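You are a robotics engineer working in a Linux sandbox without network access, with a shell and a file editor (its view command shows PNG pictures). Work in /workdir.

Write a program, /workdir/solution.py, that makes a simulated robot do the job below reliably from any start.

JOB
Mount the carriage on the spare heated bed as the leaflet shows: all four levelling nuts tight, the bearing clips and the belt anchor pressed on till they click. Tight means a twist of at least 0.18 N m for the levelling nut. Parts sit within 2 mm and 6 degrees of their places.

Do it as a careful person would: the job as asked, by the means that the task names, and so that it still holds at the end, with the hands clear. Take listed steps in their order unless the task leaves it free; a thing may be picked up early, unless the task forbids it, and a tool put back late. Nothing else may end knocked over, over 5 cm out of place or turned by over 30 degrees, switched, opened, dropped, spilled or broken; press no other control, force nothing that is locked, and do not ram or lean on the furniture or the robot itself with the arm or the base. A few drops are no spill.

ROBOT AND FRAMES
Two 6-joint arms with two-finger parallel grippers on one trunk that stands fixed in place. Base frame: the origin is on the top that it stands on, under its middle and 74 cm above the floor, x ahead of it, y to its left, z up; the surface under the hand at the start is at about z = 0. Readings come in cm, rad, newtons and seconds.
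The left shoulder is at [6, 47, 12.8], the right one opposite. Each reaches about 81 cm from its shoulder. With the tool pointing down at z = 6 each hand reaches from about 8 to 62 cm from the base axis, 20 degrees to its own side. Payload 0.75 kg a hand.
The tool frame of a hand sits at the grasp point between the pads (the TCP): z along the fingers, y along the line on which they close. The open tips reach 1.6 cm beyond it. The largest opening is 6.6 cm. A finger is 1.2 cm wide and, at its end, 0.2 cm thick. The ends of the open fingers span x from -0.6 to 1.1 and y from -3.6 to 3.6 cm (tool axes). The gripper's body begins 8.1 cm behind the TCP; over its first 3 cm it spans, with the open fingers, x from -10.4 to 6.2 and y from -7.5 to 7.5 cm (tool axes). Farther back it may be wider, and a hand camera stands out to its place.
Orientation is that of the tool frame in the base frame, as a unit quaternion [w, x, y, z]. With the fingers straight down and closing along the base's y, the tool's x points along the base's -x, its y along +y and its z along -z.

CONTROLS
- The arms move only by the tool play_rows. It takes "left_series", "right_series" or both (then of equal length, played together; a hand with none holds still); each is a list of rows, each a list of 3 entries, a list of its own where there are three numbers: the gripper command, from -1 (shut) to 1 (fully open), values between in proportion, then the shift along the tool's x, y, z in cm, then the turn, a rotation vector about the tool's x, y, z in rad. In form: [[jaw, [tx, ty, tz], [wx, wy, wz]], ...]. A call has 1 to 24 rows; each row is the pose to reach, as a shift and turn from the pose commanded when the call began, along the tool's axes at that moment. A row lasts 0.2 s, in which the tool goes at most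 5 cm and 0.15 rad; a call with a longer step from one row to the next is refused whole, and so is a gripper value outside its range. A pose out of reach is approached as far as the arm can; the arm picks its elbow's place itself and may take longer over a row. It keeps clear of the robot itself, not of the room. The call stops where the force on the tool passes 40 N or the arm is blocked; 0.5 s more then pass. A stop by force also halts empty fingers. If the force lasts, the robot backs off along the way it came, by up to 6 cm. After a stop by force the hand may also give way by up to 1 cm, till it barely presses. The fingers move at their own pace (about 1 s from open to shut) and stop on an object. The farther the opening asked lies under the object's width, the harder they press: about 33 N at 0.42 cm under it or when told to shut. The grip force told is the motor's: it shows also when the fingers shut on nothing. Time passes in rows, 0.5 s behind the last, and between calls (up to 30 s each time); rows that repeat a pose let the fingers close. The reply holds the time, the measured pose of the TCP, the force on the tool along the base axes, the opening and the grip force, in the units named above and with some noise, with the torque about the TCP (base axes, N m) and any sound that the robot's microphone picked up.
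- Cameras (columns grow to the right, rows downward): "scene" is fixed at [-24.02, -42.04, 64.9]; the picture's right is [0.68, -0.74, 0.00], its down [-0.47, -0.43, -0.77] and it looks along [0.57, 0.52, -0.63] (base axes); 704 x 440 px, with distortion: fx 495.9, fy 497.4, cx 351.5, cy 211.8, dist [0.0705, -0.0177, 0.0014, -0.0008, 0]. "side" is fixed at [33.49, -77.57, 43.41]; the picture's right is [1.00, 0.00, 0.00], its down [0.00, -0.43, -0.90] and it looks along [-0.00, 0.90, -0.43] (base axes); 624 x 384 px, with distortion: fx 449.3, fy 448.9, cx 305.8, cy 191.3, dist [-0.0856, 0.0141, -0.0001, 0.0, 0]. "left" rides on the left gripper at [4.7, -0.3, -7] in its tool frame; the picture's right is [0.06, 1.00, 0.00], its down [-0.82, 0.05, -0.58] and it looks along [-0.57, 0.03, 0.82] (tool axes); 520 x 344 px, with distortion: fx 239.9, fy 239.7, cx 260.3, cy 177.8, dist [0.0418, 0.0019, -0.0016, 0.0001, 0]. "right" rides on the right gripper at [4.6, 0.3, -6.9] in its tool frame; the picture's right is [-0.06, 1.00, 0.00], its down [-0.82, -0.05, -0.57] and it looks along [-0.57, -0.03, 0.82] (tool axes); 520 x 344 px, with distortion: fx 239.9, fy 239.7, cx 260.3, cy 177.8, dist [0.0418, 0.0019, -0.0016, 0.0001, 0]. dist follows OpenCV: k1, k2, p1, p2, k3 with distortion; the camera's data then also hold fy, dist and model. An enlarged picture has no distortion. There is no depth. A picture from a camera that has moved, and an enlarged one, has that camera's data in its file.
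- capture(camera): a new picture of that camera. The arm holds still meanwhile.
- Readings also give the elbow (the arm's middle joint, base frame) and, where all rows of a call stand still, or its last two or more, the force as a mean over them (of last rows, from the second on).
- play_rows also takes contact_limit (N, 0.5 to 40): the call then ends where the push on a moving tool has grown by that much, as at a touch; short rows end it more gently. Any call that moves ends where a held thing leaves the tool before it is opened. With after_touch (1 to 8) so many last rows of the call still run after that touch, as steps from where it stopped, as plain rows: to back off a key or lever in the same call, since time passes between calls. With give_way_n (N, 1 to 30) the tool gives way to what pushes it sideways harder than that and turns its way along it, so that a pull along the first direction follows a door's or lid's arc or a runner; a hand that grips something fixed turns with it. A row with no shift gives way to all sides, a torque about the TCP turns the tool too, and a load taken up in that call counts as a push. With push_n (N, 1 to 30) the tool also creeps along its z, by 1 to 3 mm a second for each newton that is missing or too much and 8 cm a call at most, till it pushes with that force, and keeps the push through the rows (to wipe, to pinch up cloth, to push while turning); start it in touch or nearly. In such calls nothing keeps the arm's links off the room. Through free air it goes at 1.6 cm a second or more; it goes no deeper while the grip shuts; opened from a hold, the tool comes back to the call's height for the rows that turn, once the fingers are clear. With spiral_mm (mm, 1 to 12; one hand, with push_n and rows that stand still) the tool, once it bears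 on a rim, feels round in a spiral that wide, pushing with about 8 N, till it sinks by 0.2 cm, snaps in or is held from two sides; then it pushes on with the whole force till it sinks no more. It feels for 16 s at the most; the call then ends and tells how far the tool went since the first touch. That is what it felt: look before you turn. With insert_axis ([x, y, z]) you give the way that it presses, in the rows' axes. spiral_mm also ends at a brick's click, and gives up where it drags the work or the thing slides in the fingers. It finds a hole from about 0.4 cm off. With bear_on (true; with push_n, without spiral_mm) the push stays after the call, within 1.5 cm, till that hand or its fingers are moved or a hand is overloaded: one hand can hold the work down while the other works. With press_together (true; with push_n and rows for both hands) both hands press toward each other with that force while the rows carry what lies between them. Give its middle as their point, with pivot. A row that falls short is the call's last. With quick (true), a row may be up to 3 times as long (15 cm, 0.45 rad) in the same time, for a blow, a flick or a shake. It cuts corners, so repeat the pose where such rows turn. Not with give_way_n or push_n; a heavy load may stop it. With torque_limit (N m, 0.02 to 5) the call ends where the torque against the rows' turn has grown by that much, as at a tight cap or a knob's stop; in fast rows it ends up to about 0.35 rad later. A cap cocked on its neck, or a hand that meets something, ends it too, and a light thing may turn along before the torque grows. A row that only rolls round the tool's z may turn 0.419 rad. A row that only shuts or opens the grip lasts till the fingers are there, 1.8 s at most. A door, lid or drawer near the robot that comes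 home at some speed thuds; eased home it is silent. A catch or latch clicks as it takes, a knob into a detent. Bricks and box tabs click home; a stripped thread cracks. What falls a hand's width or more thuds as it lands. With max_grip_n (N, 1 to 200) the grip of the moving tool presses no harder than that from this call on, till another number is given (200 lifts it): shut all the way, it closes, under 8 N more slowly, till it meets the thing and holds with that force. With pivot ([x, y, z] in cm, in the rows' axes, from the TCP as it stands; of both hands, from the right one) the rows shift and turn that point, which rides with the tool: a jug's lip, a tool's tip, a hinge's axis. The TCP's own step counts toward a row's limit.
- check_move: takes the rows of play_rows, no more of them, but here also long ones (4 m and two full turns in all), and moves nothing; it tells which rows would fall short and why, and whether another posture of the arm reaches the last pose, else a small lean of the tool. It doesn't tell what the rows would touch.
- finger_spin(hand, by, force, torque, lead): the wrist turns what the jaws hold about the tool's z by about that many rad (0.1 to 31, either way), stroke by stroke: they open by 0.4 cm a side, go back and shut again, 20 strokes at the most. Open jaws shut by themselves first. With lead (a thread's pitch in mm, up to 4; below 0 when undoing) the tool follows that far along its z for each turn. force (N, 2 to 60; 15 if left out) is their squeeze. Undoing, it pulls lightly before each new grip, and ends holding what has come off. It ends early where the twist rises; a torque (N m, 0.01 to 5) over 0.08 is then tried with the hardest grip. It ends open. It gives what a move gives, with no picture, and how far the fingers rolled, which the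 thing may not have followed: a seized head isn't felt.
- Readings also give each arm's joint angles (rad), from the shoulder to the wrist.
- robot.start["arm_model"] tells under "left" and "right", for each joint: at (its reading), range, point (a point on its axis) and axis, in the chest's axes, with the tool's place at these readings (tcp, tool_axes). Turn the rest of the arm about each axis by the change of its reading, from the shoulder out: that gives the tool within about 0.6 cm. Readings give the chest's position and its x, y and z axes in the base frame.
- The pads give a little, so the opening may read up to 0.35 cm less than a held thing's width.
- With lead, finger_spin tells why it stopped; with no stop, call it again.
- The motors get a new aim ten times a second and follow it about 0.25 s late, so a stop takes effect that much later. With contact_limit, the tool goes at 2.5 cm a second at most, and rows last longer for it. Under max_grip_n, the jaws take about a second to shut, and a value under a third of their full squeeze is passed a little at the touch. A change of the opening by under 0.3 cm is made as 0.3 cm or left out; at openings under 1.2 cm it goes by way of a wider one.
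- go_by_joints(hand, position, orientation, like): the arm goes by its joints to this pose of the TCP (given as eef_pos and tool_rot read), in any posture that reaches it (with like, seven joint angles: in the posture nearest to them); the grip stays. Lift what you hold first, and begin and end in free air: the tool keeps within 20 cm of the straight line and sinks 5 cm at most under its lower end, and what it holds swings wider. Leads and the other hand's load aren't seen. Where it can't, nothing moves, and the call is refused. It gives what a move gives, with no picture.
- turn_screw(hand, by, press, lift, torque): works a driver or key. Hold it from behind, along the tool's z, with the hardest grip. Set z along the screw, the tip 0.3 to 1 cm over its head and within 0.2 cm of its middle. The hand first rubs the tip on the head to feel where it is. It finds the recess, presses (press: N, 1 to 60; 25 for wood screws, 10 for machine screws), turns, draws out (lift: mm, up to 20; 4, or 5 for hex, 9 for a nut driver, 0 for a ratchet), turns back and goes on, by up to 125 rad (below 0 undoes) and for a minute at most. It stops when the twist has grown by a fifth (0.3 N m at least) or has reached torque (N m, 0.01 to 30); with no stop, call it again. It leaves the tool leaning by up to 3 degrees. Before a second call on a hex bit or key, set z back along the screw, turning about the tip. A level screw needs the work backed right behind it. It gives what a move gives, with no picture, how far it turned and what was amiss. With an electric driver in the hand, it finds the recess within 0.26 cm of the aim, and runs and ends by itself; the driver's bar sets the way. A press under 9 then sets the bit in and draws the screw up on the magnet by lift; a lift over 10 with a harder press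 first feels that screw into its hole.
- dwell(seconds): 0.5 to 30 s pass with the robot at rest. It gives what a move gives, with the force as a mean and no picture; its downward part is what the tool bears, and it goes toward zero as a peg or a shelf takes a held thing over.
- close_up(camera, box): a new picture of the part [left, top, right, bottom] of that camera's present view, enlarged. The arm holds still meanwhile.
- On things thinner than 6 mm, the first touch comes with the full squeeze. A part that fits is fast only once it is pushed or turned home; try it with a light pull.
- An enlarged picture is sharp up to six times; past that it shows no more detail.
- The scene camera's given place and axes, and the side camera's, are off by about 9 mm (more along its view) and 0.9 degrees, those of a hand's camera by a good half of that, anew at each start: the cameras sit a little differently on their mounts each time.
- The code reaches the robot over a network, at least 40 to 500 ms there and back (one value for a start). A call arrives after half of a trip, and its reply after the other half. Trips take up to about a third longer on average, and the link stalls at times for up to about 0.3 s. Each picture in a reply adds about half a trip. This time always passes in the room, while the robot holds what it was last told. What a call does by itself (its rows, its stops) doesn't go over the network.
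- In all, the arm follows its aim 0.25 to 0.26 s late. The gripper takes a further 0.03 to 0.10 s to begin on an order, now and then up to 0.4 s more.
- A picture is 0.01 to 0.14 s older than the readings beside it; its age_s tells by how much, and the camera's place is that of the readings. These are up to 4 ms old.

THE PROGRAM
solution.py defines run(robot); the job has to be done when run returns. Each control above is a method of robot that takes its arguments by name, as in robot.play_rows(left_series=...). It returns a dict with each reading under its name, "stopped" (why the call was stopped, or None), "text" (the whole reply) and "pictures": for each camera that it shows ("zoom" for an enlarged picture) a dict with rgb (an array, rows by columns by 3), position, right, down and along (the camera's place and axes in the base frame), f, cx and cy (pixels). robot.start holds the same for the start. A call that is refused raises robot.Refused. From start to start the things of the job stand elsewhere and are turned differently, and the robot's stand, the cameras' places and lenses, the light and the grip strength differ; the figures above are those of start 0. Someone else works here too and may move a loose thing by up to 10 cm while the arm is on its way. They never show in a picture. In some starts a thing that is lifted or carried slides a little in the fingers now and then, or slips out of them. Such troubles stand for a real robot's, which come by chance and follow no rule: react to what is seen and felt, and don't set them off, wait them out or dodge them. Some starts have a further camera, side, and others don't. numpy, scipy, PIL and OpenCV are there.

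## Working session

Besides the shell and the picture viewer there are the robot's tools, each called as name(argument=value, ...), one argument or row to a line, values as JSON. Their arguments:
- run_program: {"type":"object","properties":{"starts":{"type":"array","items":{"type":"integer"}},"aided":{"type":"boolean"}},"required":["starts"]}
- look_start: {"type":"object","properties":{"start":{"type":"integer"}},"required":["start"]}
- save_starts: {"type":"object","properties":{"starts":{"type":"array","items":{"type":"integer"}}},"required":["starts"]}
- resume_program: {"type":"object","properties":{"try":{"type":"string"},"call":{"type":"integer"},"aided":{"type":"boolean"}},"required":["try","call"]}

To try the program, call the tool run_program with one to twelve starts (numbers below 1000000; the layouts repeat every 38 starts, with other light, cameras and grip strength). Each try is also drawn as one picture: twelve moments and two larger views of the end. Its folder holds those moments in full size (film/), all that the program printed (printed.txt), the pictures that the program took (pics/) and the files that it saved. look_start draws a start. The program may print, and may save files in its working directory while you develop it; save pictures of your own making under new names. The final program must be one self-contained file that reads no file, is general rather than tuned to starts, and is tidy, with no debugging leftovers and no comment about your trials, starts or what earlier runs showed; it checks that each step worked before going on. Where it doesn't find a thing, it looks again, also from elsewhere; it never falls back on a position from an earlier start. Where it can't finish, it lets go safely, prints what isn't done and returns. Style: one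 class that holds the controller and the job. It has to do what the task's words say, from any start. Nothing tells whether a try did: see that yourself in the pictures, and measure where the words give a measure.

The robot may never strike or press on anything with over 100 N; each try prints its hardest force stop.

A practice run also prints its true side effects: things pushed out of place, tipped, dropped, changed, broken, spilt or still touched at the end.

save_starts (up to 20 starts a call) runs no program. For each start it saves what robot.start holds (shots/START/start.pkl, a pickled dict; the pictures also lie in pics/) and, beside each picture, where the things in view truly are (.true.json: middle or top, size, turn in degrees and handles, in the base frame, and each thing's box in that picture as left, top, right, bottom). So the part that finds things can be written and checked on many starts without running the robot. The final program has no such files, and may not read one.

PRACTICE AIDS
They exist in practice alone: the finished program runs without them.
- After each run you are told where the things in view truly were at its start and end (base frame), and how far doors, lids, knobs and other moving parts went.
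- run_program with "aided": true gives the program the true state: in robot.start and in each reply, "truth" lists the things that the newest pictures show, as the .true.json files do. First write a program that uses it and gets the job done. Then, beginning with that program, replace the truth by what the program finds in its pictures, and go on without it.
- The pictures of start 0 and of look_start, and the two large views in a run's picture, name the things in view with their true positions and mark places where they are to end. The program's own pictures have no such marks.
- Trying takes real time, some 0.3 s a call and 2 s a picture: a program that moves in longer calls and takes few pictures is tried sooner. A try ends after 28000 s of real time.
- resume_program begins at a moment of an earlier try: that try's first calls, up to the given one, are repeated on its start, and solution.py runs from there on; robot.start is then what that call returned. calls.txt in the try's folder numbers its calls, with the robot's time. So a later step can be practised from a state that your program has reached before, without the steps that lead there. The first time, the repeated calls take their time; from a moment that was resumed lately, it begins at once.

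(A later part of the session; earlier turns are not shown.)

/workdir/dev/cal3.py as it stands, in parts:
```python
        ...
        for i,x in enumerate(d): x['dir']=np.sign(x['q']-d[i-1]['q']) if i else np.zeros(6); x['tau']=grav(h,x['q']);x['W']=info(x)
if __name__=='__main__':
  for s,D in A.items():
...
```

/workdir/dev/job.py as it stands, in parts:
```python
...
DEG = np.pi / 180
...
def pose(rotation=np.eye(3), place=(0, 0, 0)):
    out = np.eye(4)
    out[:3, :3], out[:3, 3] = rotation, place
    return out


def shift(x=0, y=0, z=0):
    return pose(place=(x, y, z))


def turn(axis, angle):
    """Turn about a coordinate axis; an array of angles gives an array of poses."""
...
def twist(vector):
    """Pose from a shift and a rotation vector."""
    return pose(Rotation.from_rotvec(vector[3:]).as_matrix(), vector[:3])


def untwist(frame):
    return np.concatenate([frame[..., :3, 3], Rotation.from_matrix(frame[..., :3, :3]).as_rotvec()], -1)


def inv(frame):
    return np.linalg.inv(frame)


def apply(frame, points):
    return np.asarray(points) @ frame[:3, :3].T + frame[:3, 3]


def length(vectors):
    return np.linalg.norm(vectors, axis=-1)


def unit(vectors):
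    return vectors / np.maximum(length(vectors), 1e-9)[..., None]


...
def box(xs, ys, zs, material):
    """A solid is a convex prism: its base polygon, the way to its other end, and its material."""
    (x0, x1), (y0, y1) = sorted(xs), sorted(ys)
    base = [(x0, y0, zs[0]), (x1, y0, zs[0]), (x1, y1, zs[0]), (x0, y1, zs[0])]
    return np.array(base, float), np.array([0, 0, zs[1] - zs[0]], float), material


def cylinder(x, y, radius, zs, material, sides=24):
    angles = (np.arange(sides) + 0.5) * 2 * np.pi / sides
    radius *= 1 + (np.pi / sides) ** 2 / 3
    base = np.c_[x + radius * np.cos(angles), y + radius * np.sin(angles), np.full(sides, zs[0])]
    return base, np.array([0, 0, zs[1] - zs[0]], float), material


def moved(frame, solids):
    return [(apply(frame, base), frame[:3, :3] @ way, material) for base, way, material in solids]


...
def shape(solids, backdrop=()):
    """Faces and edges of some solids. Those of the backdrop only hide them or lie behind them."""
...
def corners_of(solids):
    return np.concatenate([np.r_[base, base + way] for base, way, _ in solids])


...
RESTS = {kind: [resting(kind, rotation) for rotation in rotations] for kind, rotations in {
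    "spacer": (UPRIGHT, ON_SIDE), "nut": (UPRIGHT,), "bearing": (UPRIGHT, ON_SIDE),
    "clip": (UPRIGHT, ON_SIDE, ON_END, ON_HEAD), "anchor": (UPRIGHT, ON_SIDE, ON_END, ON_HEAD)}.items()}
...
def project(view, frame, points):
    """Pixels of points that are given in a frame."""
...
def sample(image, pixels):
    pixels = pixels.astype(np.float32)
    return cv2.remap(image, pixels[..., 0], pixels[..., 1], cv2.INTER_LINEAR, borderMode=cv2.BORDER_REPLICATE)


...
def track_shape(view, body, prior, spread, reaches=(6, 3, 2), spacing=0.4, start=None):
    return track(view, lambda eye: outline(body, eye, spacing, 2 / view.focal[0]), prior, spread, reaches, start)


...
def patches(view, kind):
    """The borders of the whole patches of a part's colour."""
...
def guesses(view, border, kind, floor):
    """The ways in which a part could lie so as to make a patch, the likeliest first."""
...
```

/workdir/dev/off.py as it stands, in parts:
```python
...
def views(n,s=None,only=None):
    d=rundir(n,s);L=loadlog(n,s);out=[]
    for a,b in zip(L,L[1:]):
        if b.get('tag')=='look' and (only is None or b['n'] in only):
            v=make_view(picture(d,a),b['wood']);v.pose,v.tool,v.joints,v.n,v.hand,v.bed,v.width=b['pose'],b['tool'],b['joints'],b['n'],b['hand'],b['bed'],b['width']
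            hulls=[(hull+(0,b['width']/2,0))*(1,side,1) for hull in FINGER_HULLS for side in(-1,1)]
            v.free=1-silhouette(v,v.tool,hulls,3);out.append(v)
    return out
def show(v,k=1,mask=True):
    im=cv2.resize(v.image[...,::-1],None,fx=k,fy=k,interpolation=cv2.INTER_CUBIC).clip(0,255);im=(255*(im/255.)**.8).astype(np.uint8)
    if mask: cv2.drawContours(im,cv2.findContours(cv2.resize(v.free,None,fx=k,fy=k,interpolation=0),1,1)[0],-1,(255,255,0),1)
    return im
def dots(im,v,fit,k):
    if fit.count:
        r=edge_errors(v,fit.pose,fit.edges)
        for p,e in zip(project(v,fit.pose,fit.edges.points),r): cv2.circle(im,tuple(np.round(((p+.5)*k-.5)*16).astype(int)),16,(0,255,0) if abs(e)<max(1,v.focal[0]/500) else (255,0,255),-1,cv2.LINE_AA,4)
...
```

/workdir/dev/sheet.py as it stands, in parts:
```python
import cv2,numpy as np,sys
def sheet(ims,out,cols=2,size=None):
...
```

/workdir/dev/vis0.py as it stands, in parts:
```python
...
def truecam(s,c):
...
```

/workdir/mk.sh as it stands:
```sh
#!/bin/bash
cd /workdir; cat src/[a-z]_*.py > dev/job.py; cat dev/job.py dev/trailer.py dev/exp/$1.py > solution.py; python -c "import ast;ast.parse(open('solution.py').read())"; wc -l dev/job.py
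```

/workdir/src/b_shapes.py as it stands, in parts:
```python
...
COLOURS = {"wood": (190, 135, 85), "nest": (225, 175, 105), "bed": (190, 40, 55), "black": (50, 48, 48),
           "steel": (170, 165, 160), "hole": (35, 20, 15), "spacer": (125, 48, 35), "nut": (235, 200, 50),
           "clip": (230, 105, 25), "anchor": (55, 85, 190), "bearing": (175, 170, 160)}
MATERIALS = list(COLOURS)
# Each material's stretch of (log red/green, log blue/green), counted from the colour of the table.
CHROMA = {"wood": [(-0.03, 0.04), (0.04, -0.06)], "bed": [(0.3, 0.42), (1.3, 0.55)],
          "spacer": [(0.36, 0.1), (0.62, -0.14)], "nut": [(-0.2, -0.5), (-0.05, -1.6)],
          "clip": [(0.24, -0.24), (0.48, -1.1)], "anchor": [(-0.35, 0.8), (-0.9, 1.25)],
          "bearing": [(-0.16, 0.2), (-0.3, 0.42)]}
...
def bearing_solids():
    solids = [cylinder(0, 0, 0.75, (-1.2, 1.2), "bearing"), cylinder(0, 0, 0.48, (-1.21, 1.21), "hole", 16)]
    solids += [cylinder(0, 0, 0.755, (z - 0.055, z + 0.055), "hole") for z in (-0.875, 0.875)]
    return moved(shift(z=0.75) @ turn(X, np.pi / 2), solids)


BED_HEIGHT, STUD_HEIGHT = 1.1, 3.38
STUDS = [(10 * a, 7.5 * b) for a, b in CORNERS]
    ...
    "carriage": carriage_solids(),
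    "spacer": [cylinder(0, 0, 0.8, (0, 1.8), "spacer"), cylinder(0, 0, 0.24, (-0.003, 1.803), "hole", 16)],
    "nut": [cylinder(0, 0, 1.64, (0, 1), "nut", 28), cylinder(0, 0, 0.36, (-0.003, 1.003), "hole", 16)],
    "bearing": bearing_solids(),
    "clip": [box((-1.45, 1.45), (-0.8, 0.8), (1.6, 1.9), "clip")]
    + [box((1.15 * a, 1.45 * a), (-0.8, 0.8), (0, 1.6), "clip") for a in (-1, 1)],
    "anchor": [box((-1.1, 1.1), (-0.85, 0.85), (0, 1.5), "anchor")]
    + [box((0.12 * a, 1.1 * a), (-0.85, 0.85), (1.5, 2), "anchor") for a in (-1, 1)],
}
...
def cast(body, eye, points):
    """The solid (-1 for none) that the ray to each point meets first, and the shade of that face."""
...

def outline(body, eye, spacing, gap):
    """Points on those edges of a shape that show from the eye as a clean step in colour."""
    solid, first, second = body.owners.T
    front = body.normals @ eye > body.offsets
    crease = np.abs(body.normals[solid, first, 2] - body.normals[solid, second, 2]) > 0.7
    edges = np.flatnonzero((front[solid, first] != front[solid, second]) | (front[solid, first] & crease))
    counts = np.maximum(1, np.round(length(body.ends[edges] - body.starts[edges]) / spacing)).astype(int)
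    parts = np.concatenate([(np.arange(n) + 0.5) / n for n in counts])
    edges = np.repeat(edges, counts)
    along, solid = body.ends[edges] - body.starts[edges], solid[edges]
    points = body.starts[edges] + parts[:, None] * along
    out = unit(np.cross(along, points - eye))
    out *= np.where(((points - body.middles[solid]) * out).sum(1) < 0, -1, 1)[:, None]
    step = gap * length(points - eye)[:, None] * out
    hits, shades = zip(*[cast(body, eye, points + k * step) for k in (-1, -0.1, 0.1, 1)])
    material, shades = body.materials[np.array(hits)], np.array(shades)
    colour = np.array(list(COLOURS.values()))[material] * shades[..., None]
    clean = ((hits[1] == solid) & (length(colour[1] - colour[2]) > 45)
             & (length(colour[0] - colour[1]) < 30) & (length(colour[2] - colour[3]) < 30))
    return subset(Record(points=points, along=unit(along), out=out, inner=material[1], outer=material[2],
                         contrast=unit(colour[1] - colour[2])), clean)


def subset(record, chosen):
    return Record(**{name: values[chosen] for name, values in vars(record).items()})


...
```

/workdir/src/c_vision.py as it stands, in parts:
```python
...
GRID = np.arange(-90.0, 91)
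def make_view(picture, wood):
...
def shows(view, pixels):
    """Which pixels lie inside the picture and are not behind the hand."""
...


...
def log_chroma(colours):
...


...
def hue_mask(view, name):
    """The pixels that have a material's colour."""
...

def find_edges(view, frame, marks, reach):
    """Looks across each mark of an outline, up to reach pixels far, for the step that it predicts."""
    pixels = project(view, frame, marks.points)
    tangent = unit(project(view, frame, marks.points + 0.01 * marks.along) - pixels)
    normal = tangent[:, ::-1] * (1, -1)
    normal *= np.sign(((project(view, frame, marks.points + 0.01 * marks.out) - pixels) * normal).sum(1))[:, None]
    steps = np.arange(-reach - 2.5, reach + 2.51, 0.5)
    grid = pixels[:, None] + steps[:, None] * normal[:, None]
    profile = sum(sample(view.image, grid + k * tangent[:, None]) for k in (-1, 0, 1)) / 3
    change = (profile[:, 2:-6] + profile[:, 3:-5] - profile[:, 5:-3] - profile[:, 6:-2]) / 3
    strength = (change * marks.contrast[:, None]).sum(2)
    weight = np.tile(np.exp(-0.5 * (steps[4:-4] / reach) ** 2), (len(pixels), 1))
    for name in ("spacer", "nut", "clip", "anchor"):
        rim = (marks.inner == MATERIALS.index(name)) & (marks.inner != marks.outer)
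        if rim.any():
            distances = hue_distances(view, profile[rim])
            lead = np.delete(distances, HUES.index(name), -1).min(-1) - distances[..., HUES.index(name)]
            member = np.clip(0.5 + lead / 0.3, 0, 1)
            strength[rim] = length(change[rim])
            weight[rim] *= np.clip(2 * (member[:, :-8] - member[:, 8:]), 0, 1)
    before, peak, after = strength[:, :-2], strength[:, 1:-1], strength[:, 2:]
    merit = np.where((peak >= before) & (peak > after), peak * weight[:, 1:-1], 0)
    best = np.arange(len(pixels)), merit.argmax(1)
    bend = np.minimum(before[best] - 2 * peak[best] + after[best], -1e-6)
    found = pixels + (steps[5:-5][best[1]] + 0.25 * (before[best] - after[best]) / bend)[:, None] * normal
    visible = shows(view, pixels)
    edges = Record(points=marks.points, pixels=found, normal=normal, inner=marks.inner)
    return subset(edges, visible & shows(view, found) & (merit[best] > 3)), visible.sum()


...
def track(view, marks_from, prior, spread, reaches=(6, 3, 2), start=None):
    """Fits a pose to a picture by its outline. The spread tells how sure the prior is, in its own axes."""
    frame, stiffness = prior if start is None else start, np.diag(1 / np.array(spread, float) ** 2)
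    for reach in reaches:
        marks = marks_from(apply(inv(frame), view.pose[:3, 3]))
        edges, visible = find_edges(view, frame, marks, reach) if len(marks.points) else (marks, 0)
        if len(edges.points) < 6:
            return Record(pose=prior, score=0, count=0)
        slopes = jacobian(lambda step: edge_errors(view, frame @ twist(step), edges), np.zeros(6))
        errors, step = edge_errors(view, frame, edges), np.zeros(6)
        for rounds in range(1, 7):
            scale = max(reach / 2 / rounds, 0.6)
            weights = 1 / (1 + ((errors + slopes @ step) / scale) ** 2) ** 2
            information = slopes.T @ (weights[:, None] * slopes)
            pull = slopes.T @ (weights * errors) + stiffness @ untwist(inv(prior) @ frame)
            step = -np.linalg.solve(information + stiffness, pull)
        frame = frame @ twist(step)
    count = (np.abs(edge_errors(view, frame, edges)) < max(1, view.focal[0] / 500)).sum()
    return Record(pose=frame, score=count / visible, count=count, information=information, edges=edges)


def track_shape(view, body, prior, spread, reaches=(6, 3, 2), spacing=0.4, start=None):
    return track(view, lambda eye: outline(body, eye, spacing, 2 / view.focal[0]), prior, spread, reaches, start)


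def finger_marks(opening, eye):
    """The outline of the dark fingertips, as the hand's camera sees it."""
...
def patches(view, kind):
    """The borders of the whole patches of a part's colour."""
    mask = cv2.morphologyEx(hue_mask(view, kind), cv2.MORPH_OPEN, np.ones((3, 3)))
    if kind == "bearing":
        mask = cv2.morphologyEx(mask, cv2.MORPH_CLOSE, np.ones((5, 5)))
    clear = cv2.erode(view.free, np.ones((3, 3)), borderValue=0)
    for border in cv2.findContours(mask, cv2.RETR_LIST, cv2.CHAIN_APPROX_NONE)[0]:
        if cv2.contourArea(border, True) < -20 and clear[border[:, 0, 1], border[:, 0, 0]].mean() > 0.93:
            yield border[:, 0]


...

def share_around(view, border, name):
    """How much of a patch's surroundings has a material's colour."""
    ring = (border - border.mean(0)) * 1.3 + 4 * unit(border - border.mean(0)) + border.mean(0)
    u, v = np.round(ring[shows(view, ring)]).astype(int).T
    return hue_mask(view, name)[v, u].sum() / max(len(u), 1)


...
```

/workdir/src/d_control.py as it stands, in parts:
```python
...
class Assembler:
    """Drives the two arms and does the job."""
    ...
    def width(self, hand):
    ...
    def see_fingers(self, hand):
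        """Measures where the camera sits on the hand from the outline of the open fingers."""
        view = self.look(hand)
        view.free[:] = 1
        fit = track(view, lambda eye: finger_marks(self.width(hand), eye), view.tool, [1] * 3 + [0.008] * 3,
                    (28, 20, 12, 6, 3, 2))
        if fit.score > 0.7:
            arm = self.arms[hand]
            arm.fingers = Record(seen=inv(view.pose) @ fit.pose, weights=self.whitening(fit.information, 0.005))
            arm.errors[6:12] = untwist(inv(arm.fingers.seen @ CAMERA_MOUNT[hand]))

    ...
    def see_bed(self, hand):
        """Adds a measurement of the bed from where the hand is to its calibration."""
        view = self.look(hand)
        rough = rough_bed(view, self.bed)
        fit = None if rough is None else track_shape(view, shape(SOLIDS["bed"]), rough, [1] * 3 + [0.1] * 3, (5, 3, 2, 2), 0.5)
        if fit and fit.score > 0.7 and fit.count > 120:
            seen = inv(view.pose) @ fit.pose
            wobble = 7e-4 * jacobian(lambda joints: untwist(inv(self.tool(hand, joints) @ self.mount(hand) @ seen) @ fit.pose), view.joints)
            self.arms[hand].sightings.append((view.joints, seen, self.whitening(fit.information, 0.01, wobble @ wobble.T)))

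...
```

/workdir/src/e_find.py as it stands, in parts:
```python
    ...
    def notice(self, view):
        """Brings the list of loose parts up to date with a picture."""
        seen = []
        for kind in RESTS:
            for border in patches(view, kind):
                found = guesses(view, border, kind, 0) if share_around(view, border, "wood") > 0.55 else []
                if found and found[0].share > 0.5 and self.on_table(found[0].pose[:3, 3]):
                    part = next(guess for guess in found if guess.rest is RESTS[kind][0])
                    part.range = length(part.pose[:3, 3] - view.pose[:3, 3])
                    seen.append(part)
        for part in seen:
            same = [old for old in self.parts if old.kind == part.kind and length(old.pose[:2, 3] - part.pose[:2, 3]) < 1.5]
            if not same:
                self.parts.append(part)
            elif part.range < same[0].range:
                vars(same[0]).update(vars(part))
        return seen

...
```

View /workdir/v/a.png

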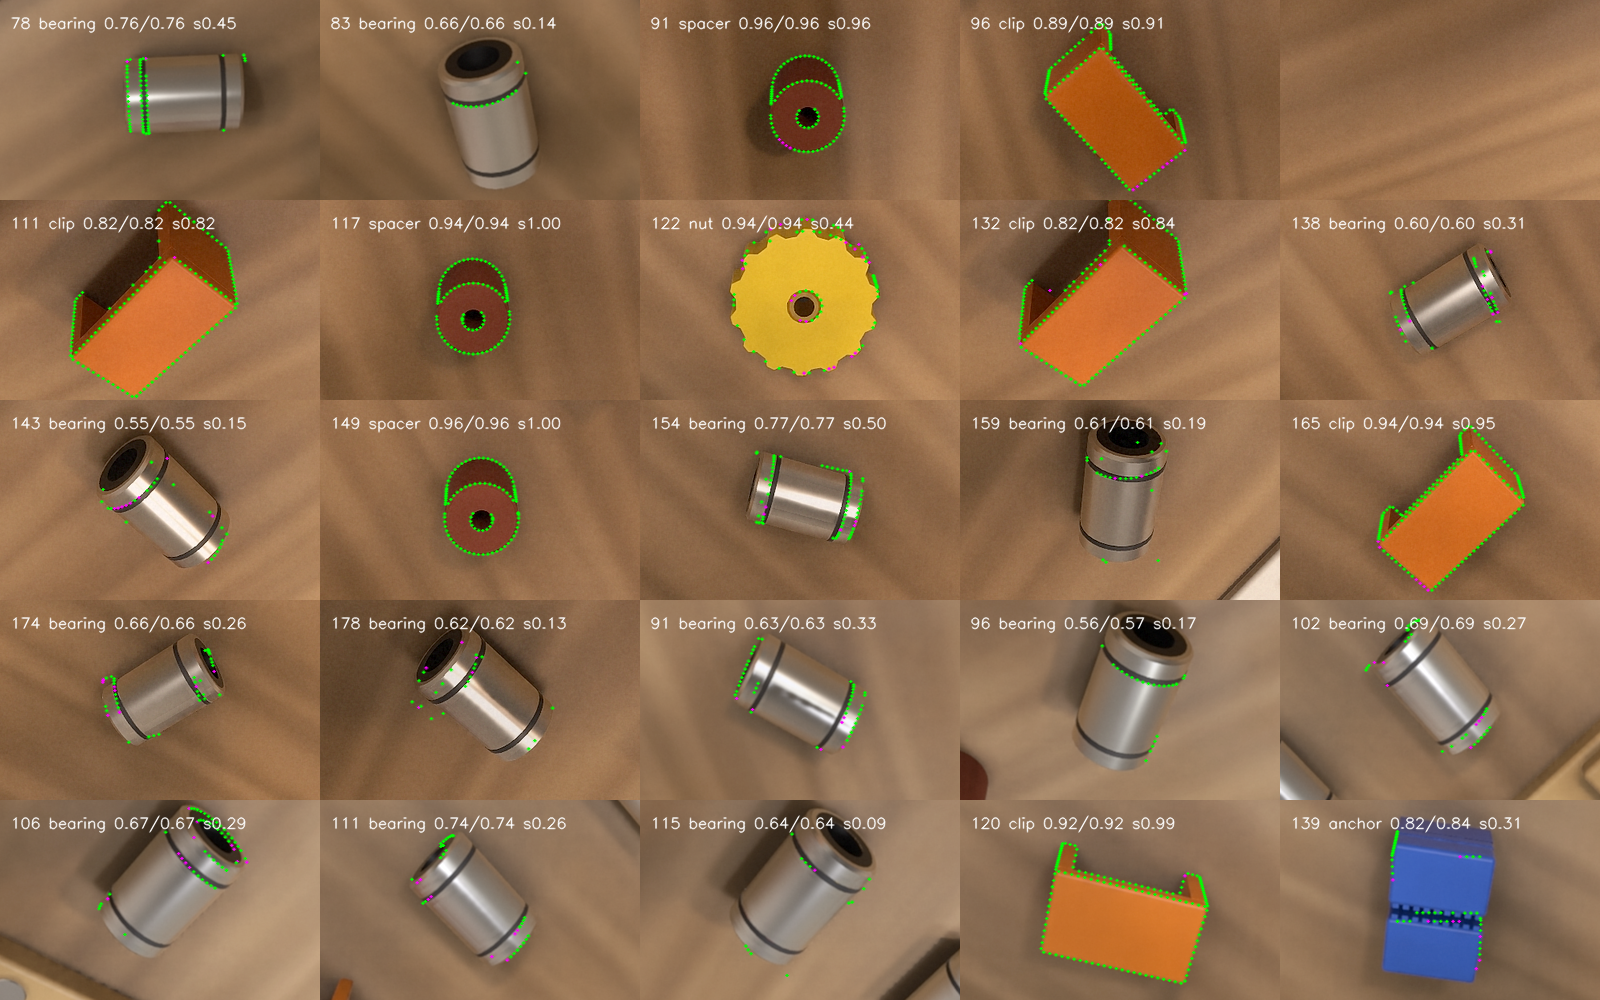

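View /workdir/v/b.png

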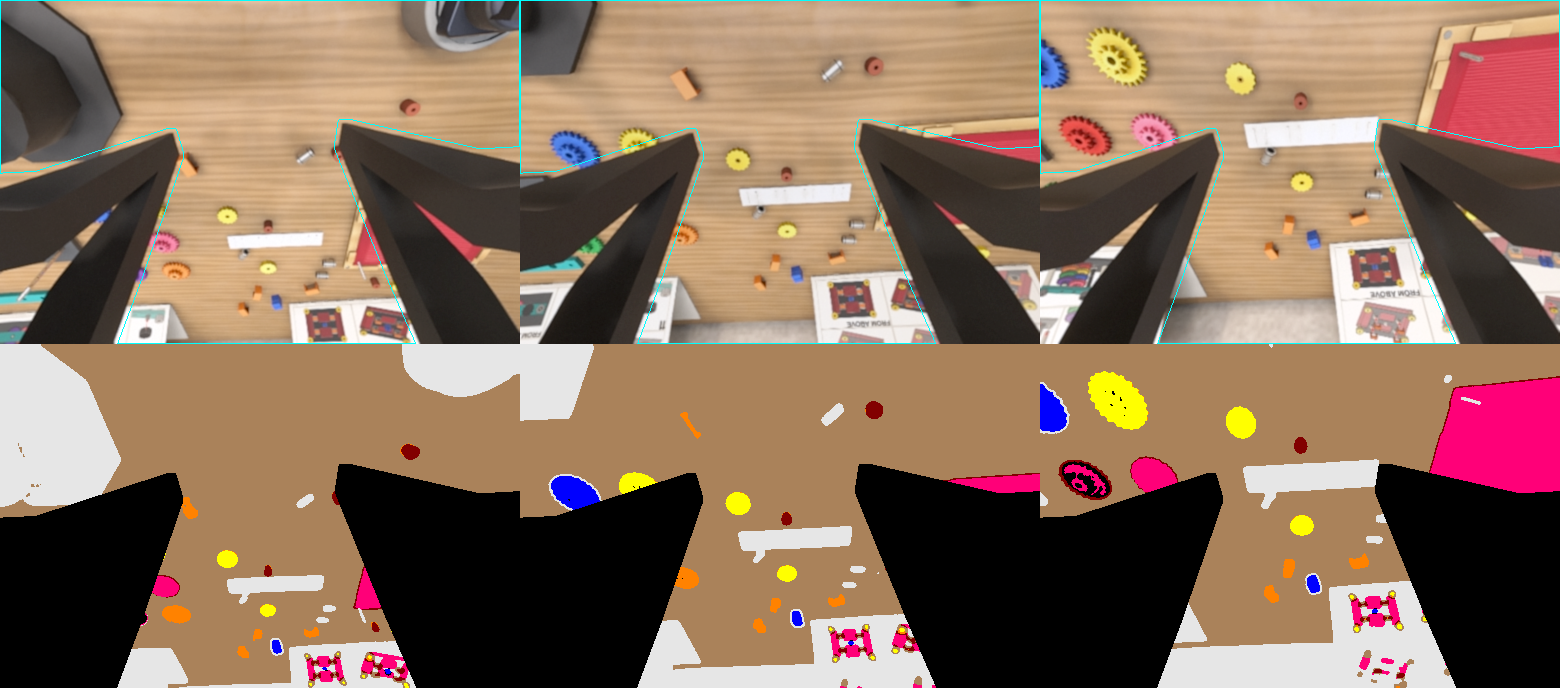

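```bash
cd /workdir; cat > dev/dims.py <<'E'
from off import *
import job
from scipy.optimize import minimize
def ringsearch(v,frame,radius=1.2,ring=.8):
    grey=np.log(cv2.GaussianBlur(v.image.mean(2),(0,0),1.2)+10);best=(-1,None)
    offs=np.array(list(product(np.arange(-radius,radius,.04),repeat=2)));offs=np.c_[offs,0*offs[:,0]]
    base=project(v,shift(*frame[:3,3]),offs+(0,0,1.3));c=project(v,shift(*frame[:3,3]),np.array([0,0,1.3]))
    for a in np.arange(0,180,4)*DEG:
        F=shift(*frame[:3,3])@turn(Z,a);eye=apply(inv(F),v.pose[:3,3]);t=np.arctan2(eye[0],eye[2])+np.linspace(-1.1,1.1,7)
        P=np.array([[(.75*np.sin(u),s*ring+d,.75+.75*np.cos(u)) for u in t for s in(-1,1)] for d in(0,-.14,.14)])
        px=project(v,F,P)-c;I=[sample(grey,base[:,None]+p) for p in px];sc=np.clip(np.minimum(I[1],I[2])-I[0],-.1,.5).mean(1)
        k=sc.argmax()
        if sc[k]>best[0]: best=sc[k],shift(*offs[k])@F
    return best
def collect(kind):
    out=[]
    for s in(0,14):
        for v in views(8,s):
            if v.focal[0]<300: continue
            for b in patches(v,kind):
                G=guesses(v,b,kind,0)
                if G and length(b.mean(0)-[260,172])<90: out.append((v,[a for a in G if a.rest is RESTS[kind][0]][0].pose))
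    return out
def fitdims(items,build,g,sp,n=3):
    g=dict(g);F=[f for v,f in items]
    for it in range(n):
        body=shape(build(g));fits=[track_shape(v,body,f0,[.5,.5,.08,.005,.005,.3],(10,6,3,2) if it<2 else(3,2),sp,start=f) for (v,f0),f in zip(items,F)];F=[f.pose for f in fits]
        V0=corners_of(build(g));cols=[];R=[];JP=[]
        for (v,_),f in zip(items,fits):
            P=f.edges.points;d=length(np.cross(P[:,None]-body.starts,unit(body.ends-body.starts)))+10*(((P[:,None]-body.starts)*(P[:,None]-body.ends)).sum(2)>0);e=d.argmin(1)
            u=(length(P-body.starts[e])/length(body.ends[e]-body.starts[e]))[:,None];f.e,f.u=e,u
        def res(x):
            b=shape(build({k:g[k]+d for k,d in zip(g,x)}));o=[x[:len(g)]]
            for i,((v,f0),f) in enumerate(zip(items,fits)):
                P=b.starts[f.e]*(1-f.u)+b.ends[f.e]*f.u;T=f.pose@twist(x[len(g)+6*i:][:6])
                o+=[((project(v,T,P)-f.edges.pixels)*f.edges.normal).sum(1),untwist(inv(f0)@T)/[.5,.5,.015,.002,.002,.3]]
            return np.concatenate(o)
        x=least_squares(res,np.zeros(len(g)+6*len(fits)),loss='soft_l1',f_scale=1 if it<n-1 else .5,max_nfev=8).x
        g={k:g[k]+d for k,d in zip(g,x)}
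    print({k:round(float(a),3) for k,a in g.items()},[round(float(f.score),2) for f in fits],[round(float(f.pose[2,3]),2) for f in fits]);return fits
if __name__=='__main__':
    ims=[]
    def add(items,fits,n):
        for (v,_),f in list(zip(items,fits))[:n]: im=show(v);dots(im,v,f,1);ims.append(im[52:272,100:420])
    it=collect('spacer');add(it,fitdims(it,lambda g:[cylinder(0,0,g['r'],(0,g['h']),'spacer'),cylinder(0,0,g['ri'],(0,g['h']+.003),'hole',16)],dict(r=.8,h=1.8,ri=.24),.12),0)
    it=collect('clip');add(it,fitdims(it,lambda g:[box((-g['a'],g['a']),(-g['b'],g['b']),(g['t'],g['h']),'clip')]+[box((g['i']*a,g['a']*a),(-g['b'],g['b']),(0,g['t']),'clip') for a in(-1,1)],dict(a=1.45,b=.8,h=1.9,t=1.6,i=1.15),.12),2)
    it=collect('nut');add(it,fitdims(it,lambda g:[cylinder(0,0,g['r'],(0,g['h']),'nut',40),cylinder(0,0,g['r2'],(0,g['h']+.002),'wood',16),cylinder(0,0,g['ri'],(0,g['h']+.004),'hole',16)],dict(r=1.7,h=1,r2=.37,ri=.23),.12),2)
    it=collect('bearing')[::2];R=[ringsearch(v,f) for v,f in it];print([round(float(r[0]),2) for r in R]);it=[(v,r[1]) for (v,_),r in zip(it,R)]
    add(it,fitdims(it,lambda g:moved(shift(z=.75)@turn(X,np.pi/2),[cylinder(0,0,.75,(-g['l'],g['l']),'bearing'),cylinder(0,0,g['b'],(-g['l']-.01,g['l']+.01),'hole',16)]+[cylinder(0,0,.755,(s*g['z']-g['w'],s*g['z']+g['w']),'hole') for s in(-1,1)]),dict(l=1.2,b=.55,z=.82,w=.055),.12),6)
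    it=collect('anchor')
    cal=pickle.load(open('runs/008_start0/snap_cal.pkl','rb'))[1] if 0 else None
    add(it,fitdims(it,lambda g:[box((-g['a'],g['a']),(-g['b'],g['b']),(0,g['t']),'anchor')]+[box((g['i']*a,g['a']*a),(-g['b'],g['b']),(g['t'],g['h']),'anchor') for a in(-1,1)],dict(a=1.2,b=.9,h=2.1,t=1.5,i=.2),.12,5),5)
    sheet(ims,'v/a.png',5)
E
python dev/dims.py
```

```text
{'r': 0.808, 'h': 1.703, 'ri': 0.238} [0.96, 1.0, 1.0, 1.0, 1.0] [0.06, 0.02, -0.02, -0.02, -0.03]
{'a': 1.431, 'b': 0.797, 'h': 1.857, 't': 1.561, 'i': 1.139} [0.98, 0.99, 0.82, 0.99, 0.82, 0.97, 0.86, 0.99, 0.93, 0.98, 0.88, 1.0, 0.9] [0.03, 0.02, 0.03, -0.05, -0.01, -0.01, -0.09, 0.05, -0.0, -0.01, -0.04, 0.01, 0.03]
{'r': 1.695, 'h': 0.968, 'r2': 0.389, 'ri': 0.235} [0.64] [0.02]
[0.5, 0.49, 0.5, 0.5, 0.5, 0.5, 0.48]
{'l': 1.165, 'b': 0.711, 'z': 0.802, 'w': 0.059} [0.6, 0.69, 0.67, 0.69, 0.68, 0.64, 0.6] [-0.08, 0.02, -0.0, -0.07, 0.06, -0.02, 0.02]
{'a': 1.237, 'b': 0.94, 'h': 2.171, 't': 1.475, 'i': 0.164} [0.98, 0.87] [0.02, 0.01]
```

View /workdir/v/a.png

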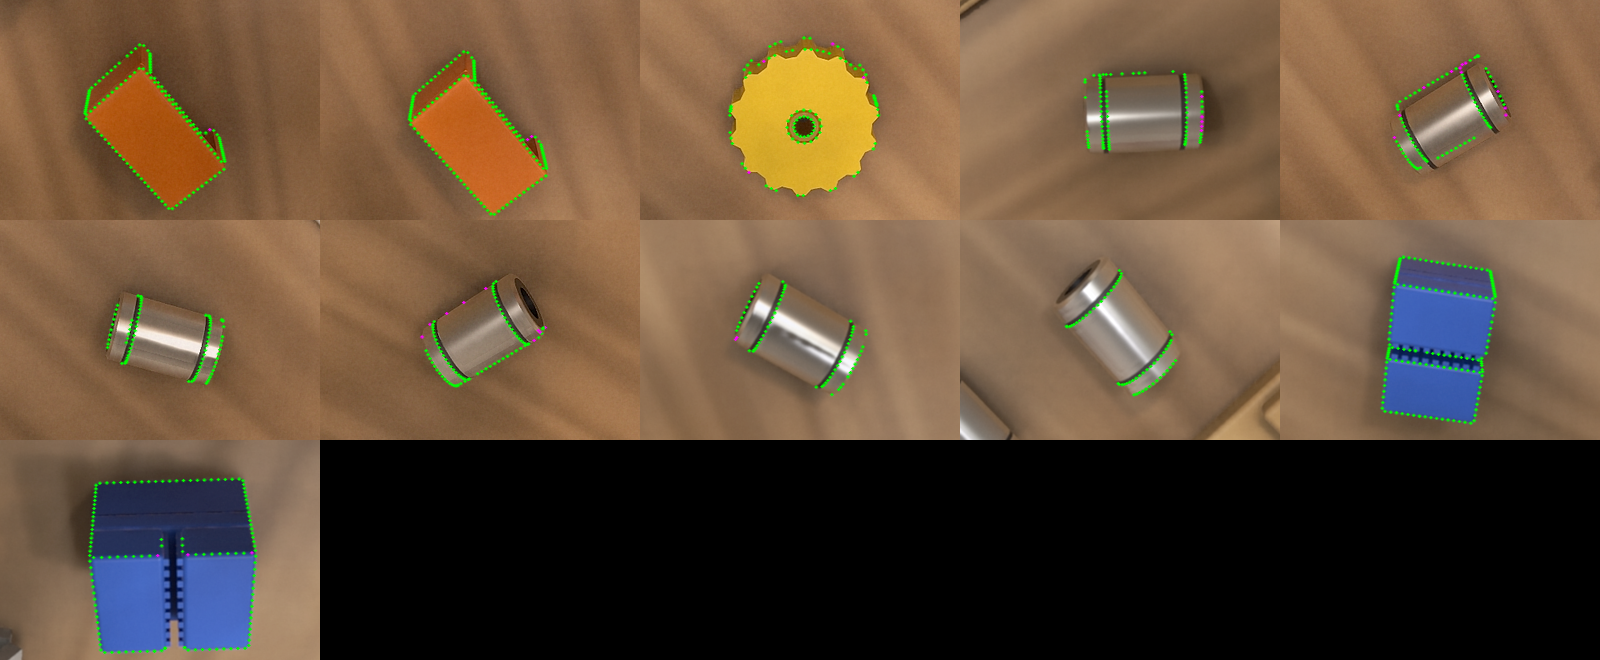

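```bash
cd /workdir; python - <<'E'
import sys; sys.path.insert(0,'/workdir/dev')
from off import *
V=[v for v in views(8,14) if v.n<75][-5:];v=V[1]
im=cv2.GaussianBlur(v.image,(0,0),.8);c=log_chroma(im)-v.wood
for n,(u,w) in dict(top=(167,82),top2=(164,77),side=(170,86),wood=(185,78),wood2=(150,85),wood3=(175,60),far=(450,40)).items(): print(n,im[w,u],c[w,u])
for s in (0,14):
  for v in [v for v in views(8,s) if v.n<75][-8::2]:
    c=log_chroma(cv2.GaussianBlur(v.image,(0,0),.8))-v.wood;m=cv2.erode(hue_mask(v,'wood'),np.ones((7,7)))>0
    a=c[m];print(s,v.hand,np.percentile(a[:,0],[.1,1,50,99,99.9]),np.percentile(a[:,1],[.1,1,50,99,99.9]),np.percentile(a[:,0]+.7*a[:,1],[.1,1,50,99,99.9]))
E
```

```text
top [221.01 150.18  94.17] [ 0.13 -0.13]
top2 [216.93 146.15  92.62] [ 0.14 -0.12]
side [216.01 147.82  93.32] [ 0.12 -0.13]
wood [177.2  138.43 103.69] [-0.01  0.03]
wood2 [178.71 138.29 103.36] [0.   0.03]
wood3 [170.03 131.99  96.4 ] [-0.    0.01]
far [182.09 140.95  98.52] [ 0.   -0.03]
0 right [-0.07 -0.06  0.    0.05  0.07] [-0.15 -0.12 -0.03  0.12  0.14] [-0.11 -0.08 -0.01  0.05  0.07]
0 right [-0.09 -0.05  0.    0.06  0.08] [-0.14 -0.11 -0.03  0.07  0.09] [-0.1  -0.09 -0.02  0.04  0.06]
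0 right [-0.07 -0.04 -0.    0.04  0.05] [-0.13 -0.1  -0.01  0.09  0.12] [-0.1  -0.06 -0.01  0.03  0.04]
0 right [-0.11 -0.07 -0.    0.04  0.06] [-0.12 -0.1  -0.02  0.1   0.12] [-0.1  -0.09 -0.01  0.03  0.04]
14 right [-0.06 -0.05 -0.    0.03  0.04] [-0.11 -0.09 -0.02  0.11  0.13] [-0.09 -0.07 -0.02  0.04  0.05]
14 right [-0.08 -0.05  0.    0.04  0.07] [-0.16 -0.09 -0.03  0.04  0.06] [-0.1  -0.08 -0.02  0.02  0.04]
14 right [-0.07 -0.04 -0.    0.03  0.1 ] [-0.12 -0.09  0.    0.09  0.12] [-0.1  -0.07 -0.    0.03  0.04]
14 right [-0.11 -0.07 -0.    0.04  0.06] [-0.15 -0.09 -0.01  0.1   0.12] [-0.09 -0.08 -0.    0.03  0.04]
```

```bash
cd /workdir; python - <<'E'
def sub(f,*pairs):
    s=open(f).read()
    for a,b in zip(pairs[::2],pairs[1::2]):
        assert a in s,(f,a[:60]);s=s.replace(a,b)
    open(f,'w').write(s)
open('dev/ed.py','w').write('''def sub(f,*pairs):
    f='/workdir/src/'+f if '/' not in f else f
    s=open(f).read()
    for a,b in zip(pairs[::2],pairs[1::2]):
        assert a in s,(f,a[:70]);s=s.replace(a,b)
    open(f,'w').write(s)
def between(f,a,b,new):
    f='/workdir/src/'+f if '/' not in f else f
    s=open(f).read();i=s.index(a);j=len(s) if b is None else s.index(b,i+1)
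    open(f,'w').write(s[:i]+new+s[j:])
''')
import sys;sys.path.insert(0,'dev')
from ed import *
sub('b_shapes.py','"wood": [(-0.03, 0.04), (0.04, -0.06)]','"wood": [(-0.03, 0.04), (0.03, -0.11)]','"clip": [(0.24, -0.24), (0.48, -1.1)]','"clip": [(0.16, -0.15), (0.5, -1.0)]',
 'cylinder(0, 0, 0.75, (-1.2, 1.2), "bearing"), cylinder(0, 0, 0.48, (-1.21, 1.21), "hole", 16)','cylinder(0, 0, 0.75, (-1.17, 1.17), "bearing"), cylinder(0, 0, 0.55, (-1.2, 1.2), "hole", 16)',
 '(z - 0.055, z + 0.055), "hole") for z in (-0.875, 0.875)','(z - 0.06, z + 0.06), "hole") for z in (-RING, RING)',
 'BED_HEIGHT, STUD_HEIGHT = 1.1, 3.38','BED_HEIGHT, STUD_HEIGHT, RING = 1.1, 3.38, 0.8',
 '[cylinder(0, 0, 0.8, (0, 1.8), "spacer"), cylinder(0, 0, 0.24, (-0.003, 1.803), "hole", 16)]','[cylinder(0, 0, 0.8, (0.03, 1.77), "spacer"), cylinder(0, 0, 0.24, (0, 1.773), "hole", 16)]',
 '[cylinder(0, 0, 1.64, (0, 1), "nut", 28), cylinder(0, 0, 0.36, (-0.003, 1.003), "hole", 16)]','[cylinder(0, 0, 1.68, (0.01, 0.99), "nut"), cylinder(0, 0, 0.39, (0.005, 0.995), "wood", 16),\n            cylinder(0, 0, 0.235, (0, 1), "hole", 16)]',
 '''[box((-1.45, 1.45), (-0.8, 0.8), (1.6, 1.9), "clip")]
    + [box((1.15 * a, 1.45 * a), (-0.8, 0.8), (0, 1.6), "clip")''','''[box((-1.44, 1.44), (-0.8, 0.8), (1.6, 1.88), "clip")]
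    + [box((1.15 * a, 1.44 * a), (-0.8, 0.8), (0, 1.6), "clip")''',
 '''[box((-1.1, 1.1), (-0.85, 0.85), (0, 1.5), "anchor")]
    + [box((0.12 * a, 1.1 * a), (-0.85, 0.85), (1.5, 2), "anchor")''','''[box((-1.24, 1.24), (-0.94, 0.94), (0, 1.48), "anchor")]
    + [box((0.165 * a, 1.24 * a), (-0.94, 0.94), (1.48, 2.18), "anchor")''')
between('b_shapes.py','def outline(','def subset(','')
sub('c_vision.py','def find_edges(','''def outline(view, frame, body, spacing=5):
    """Marks, some pixels apart, on those edges of a shape that show as a clean step in colour."""
    eye = apply(inv(frame), view.pose[:3, 3])
    solid, first, second = body.owners.T
    front = body.normals @ eye > body.offsets
    crease = np.abs(body.normals[solid, first, 2] - body.normals[solid, second, 2]) > 0.7
    edges = np.flatnonzero((front[solid, first] != front[solid, second]) | (front[solid, first] & crease))
    starts, ways = body.starts[edges], body.ends[edges] - body.starts[edges]
    counts = np.ceil(length(ways) / length(starts + ways / 2 - eye) * view.focal[0] / spacing).astype(int)
    shares = np.concatenate([(np.arange(n) + 0.5) / n for n in counts])
    starts, ways, solid = (np.repeat(values, counts, 0) for values in (starts, ways, solid[edges]))
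    marks = Record(points=starts + shares[:, None] * ways, along=unit(ways), solid=solid)
    marks = subset(marks, shows(view, project(view, frame, marks.points)))
    if not len(marks.points):
        return marks
    marks.out = unit(np.cross(marks.along, marks.points - eye))
    marks.out *= np.where(((marks.points - body.middles[marks.solid]) * marks.out).sum(1) < 0, -1, 1)[:, None]
    step = 2 / view.focal[0] * length(marks.points - eye)[:, None] * marks.out
    hits, shades = zip(*[cast(body, eye, marks.points + k * step) for k in (-1, -0.1, 0.1, 1)])
    material = body.materials[np.array(hits)]
    colour = np.array(list(COLOURS.values()))[material] * np.array(shades)[..., None]
    marks.inner, marks.outer, marks.contrast = material[1], material[2], unit(colour[1] - colour[2])
    mirror = (marks.inner == MATERIALS.index("bearing")) & (marks.outer != MATERIALS.index("hole"))
    return subset(marks, (hits[1] == marks.solid) & ~mirror & (length(colour[1] - colour[2]) > 45)
                  & (length(colour[0] - colour[1]) < 30) & (length(colour[2] - colour[3]) < 30))


def find_edges(''',
'marks = marks_from(apply(inv(frame), view.pose[:3, 3]))','marks = marks_from(frame)',
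'''def track_shape(view, body, prior, spread, reaches=(6, 3, 2), spacing=0.4, start=None):
    return track(view, lambda eye: outline(body, eye, spacing, 2 / view.focal[0]), prior, spread, reaches, start)
''','''def track_shape(view, body, prior, spread, reaches=(6, 3, 2), start=None):
    return track(view, lambda frame: outline(view, frame, body), prior, spread, reaches, start)


def find_rings(view, frame, radius, angles):
    """Searches round a pose for the two dark rings of a lying bearing. Gives its pose and how well they show."""
    pixel = length(frame[:3, 3] - view.pose[:3, 3]) / view.focal[0]
    grey = np.log(cv2.GaussianBlur(view.image.mean(2), (0, 0), 0.035 / pixel) + 10)
    steps = np.arange(-radius, radius, 0.06)
    offsets = np.array(list(product(steps, steps, [0])))
    middles = project(view, frame, offsets + (0, 0, 1.3)) - project(view, frame, np.array([0, 0, 1.3]))
    best = frame, 0
    for angle in angles:
        eye = apply(inv(frame @ turn(Z, angle)), view.pose[:3, 3])
        arc = np.arctan2(eye[0], eye[2] - 0.75) + np.linspace(-1, 1, 6)
        lines = [[(0.75 * np.sin(a), y + aside, 0.75 + 0.75 * np.cos(a)) for a in arc for y in (-RING, RING)]
                 for aside in (0, -0.15, 0.15)]
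        ring, left, right = (sample(grey, middles[:, None] + line) for line in project(view, frame @ turn(Z, angle), lines))
        darker = np.clip(np.minimum(left, right) - ring, -0.1, 0.7).reshape(len(offsets), -1, 2).mean(1).min(1)
        if darker.max() > best[1]:
            best = frame @ shift(*offsets[darker.argmax()]) @ turn(Z, angle), darker.max()
    return best
''',
'''    mask = cv2.morphologyEx(hue_mask(view, kind), cv2.MORPH_OPEN, np.ones((3, 3)))
    if kind == "bearing":
''','''    mask = hue_mask(view, kind) & ~paper_mask(view) if kind == "bearing" else hue_mask(view, kind)
    mask = cv2.morphologyEx(mask, cv2.MORPH_OPEN, np.ones((3, 3)))
    if kind == "bearing":
''','def outline(','''def paper_mask(view):
    """The pixels of wide white things."""
    wood, green = hue_mask(view, "wood") > 0, view.image[..., 1]
    white = hue_mask(view, "bearing") & (green > (1.25 * np.median(green[wood]) if wood.any() else 150))
    size = 2 * int(0.6 * view.focal[0] / view.pose[2, 3]) + 1
    white = cv2.morphologyEx(white, cv2.MORPH_CLOSE, np.ones((3, 3)))
    return cv2.dilate(cv2.morphologyEx(white, cv2.MORPH_OPEN, np.ones((size, size))), np.ones((5, 5)))


def outline(''')
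between('c_vision.py','def share_around(',None,'''def stands_alone(view, border):
    """Whether a patch is surrounded by bare table or paper."""
    ring = (border - border.mean(0)) * 1.3 + 4 * unit(border - border.mean(0)) + border.mean(0)
    u, v = np.round(ring[shows(view, ring)]).astype(int).T
    return (hue_mask(view, "wood") | paper_mask(view))[v, u].sum() > 0.55 * len(u)


def far_edge(views, nearest):
    """For each y of GRID, the x at which a leaflet stands on the table, at nearest or beyond."""
    cells = np.stack(np.broadcast_arrays(GRID[:, None], GRID, 0), -1)
    votes = np.zeros(cells.shape[:2])
    for view in views:
        pixels = project(view, np.eye(4), cells)
        votes += shows(view, pixels) * sample(hue_mask(view, "bearing") - 2.0 * hue_mask(view, "wood"), pixels)
    blocked = cv2.morphologyEx((votes > 0).astype(np.uint8), cv2.MORPH_CLOSE, np.ones((3, 5)))
    blocked = cv2.morphologyEx(blocked, cv2.MORPH_OPEN, np.ones((1, 9)))
    blocked[GRID < nearest], blocked[-1] = 0, 1
    return cv2.erode(GRID[blocked.argmax(0)][None] - 0.5, np.ones((1, 5)))[0]
''')
sub('c_vision.py','sample(hue_mask(view, "bearing") - 2.0 * hue_mask(view, "wood"), pixels)','sample(pale - 2.0 * hue_mask(view, "wood"), pixels)',
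'''        pixels = project(view, np.eye(4), cells)
''','''        pixels, green = project(view, np.eye(4), cells), view.image[..., 1]
        pale = hue_mask(view, "bearing") & (green > 0.7 * np.median(green[view.free > 0]))
''')
sub('d_control.py','lambda eye: finger_marks(self.width(hand), eye)','lambda frame: finger_marks(self.width(hand), (inv(frame) @ view.pose)[:3, 3])',', (5, 3, 2, 2), 0.5)',', (5, 3, 2, 2))')
sub('e_find.py','share_around(view, border, "wood") > 0.55','stands_alone(view, border)')
E
./mk.sh e2; cat > dev/t3.py <<'E'
from off import *
import time
for s in (0,14):
    n,st=pickle.load(open(f'runs/008_start{s}/snap_cal.pkl','rb'))
    j=Assembler.__new__(Assembler);vars(j).update(st);j.parts=[];t0=time.time()
    V=[v for v in views(8,s) if v.n<=n];V=[v for v in V if v.hand=='left'][-5:]+[v for v in V if v.hand=='right'][-5:]
    j.far_edge=far_edge(V,j.bed[0,3]+13);print(j.far_edge[20:160:4])
    for v in V: j.notice(v)
    print(time.time()-t0,sorted([(p.kind,*p.pose[:2,3].round(1).tolist(),round(float(p.share),2)) for p in j.parts]))
E
python dev/t3.py
```

```text
959 dev/job.py
[89.5 89.5 89.5 58.5 56.5 56.5 56.5 62.5 79.5 79.5 79.5 78.5 78.5 78.5 78.5 78.5 54.5 53.5 53.5 53.5 53.5 53.5 54.5 55.5 55.5 56.5 57.5 57.5 64.5 76.5 79.5 79.5 83.5 89.5 89.5]
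2.8113858699798584 [('anchor', 8.4, -2.0, 0.83), ('bearing', 22.4, -21.0, 0.56), ('bearing', 41.0, -12.2, 0.78), ('bearing', 47.6, 18.2, 0.8), ('bearing', 55.3, -11.6, 0.62), ('clip', 16.4, 3.3, 0.85), ('clip', 18.4, -16.5, 0.83), ('clip', 21.4, -7.2, 0.86), ('clip', 49.2, -12.5, 0.9), ('nut', 20.5, -31.0, 0.78), ('nut', 45.8, -23.8, 0.87), ('nut', 47.7, 0.2, 0.91), ('nut', 53.8, -17.6, 0.93), ('spacer', 8.3, -13.7, 0.83), ('spacer', 18.4, -1.0, 0.84), ('spacer', 22.6, -13.9, 0.91), ('spacer', 45.3, -17.7, 0.94)]
[89.5 86.5 68.5 59.5 56.5 56.5 56.5 59.5 79.5 79.5 79.5 79.5 79.5 58.5 58.5 58.5 57.5 57.5 57.5 56.5 56.5 56.5 56.5 56.5 56.5 67.5 79.5 79.5 79.5 79.5 79.5 80.5 87.5 89.5 89.5]
3.025557279586792 [('anchor', 56.3, -18.6, 0.84), ('bearing', 16.9, -13.5, 0.76), ('bearing', 38.4, -24.6, 0.76), ('bearing', 42.3, -7.6, 0.74), ('bearing', 46.3, -8.8, 0.64), ('clip', 16.9, -30.0, 0.61), ('clip', 51.0, -10.9, 0.9), ('clip', 52.4, -22.9, 0.88), ('clip', 59.2, -26.6, 0.81), ('nut', 28.1, -26.3, 0.89), ('nut', 43.3, -20.0, 0.95), ('nut', 50.7, 7.7, 0.88), ('nut', 51.4, 15.1, 0.91), ('spacer', 10.8, -1.0, 0.81), ('spacer', 16.7, -9.0, 0.86), ('spacer', 30.9, -19.5, 0.87), ('spacer', 49.1, 2.1, 0.89)]
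```

```bash
cd /workdir; cat > dev/t4.py <<'E'
from off import *
import vis0
ims=[]
for s,c in((0,'side'),(0,'scene'),(5,'side'),(7,'scene')):
    p,(R,t)=vis0.truecam(s,c);v=make_view(p,np.zeros(2));v.pose=pose(R,t);k=4
    im=show(v,k,False);a=np.linspace(0,6.3,40)
    for z,r,x in((0,5,0),(3.5,5,0),(6,3.5,0),(11,3.5,0),(16,3,-2.6),(24,3,-6.8)):
        P=np.c_[x+r*np.cos(a),r*np.sin(a),z+0*a];cv2.polylines(im,[((project(v,np.eye(4),P)+.5)*k).astype(np.int32)],False,(0,255,0),1)
    u,w=(project(v,np.eye(4),np.array([-2,0,10.]))*k).astype(int);h=int(16*k*v.focal[0]/length(t-[0,0,10]))
    im=cv2.copyMakeBorder(im,h,h,h,h,0);ims.append(im[w:w+2*h,u:u+2*h])
sheet(ims,'v/a.png',4,(400,400))
E
python dev/t4.py
```

```text
(no output)
```

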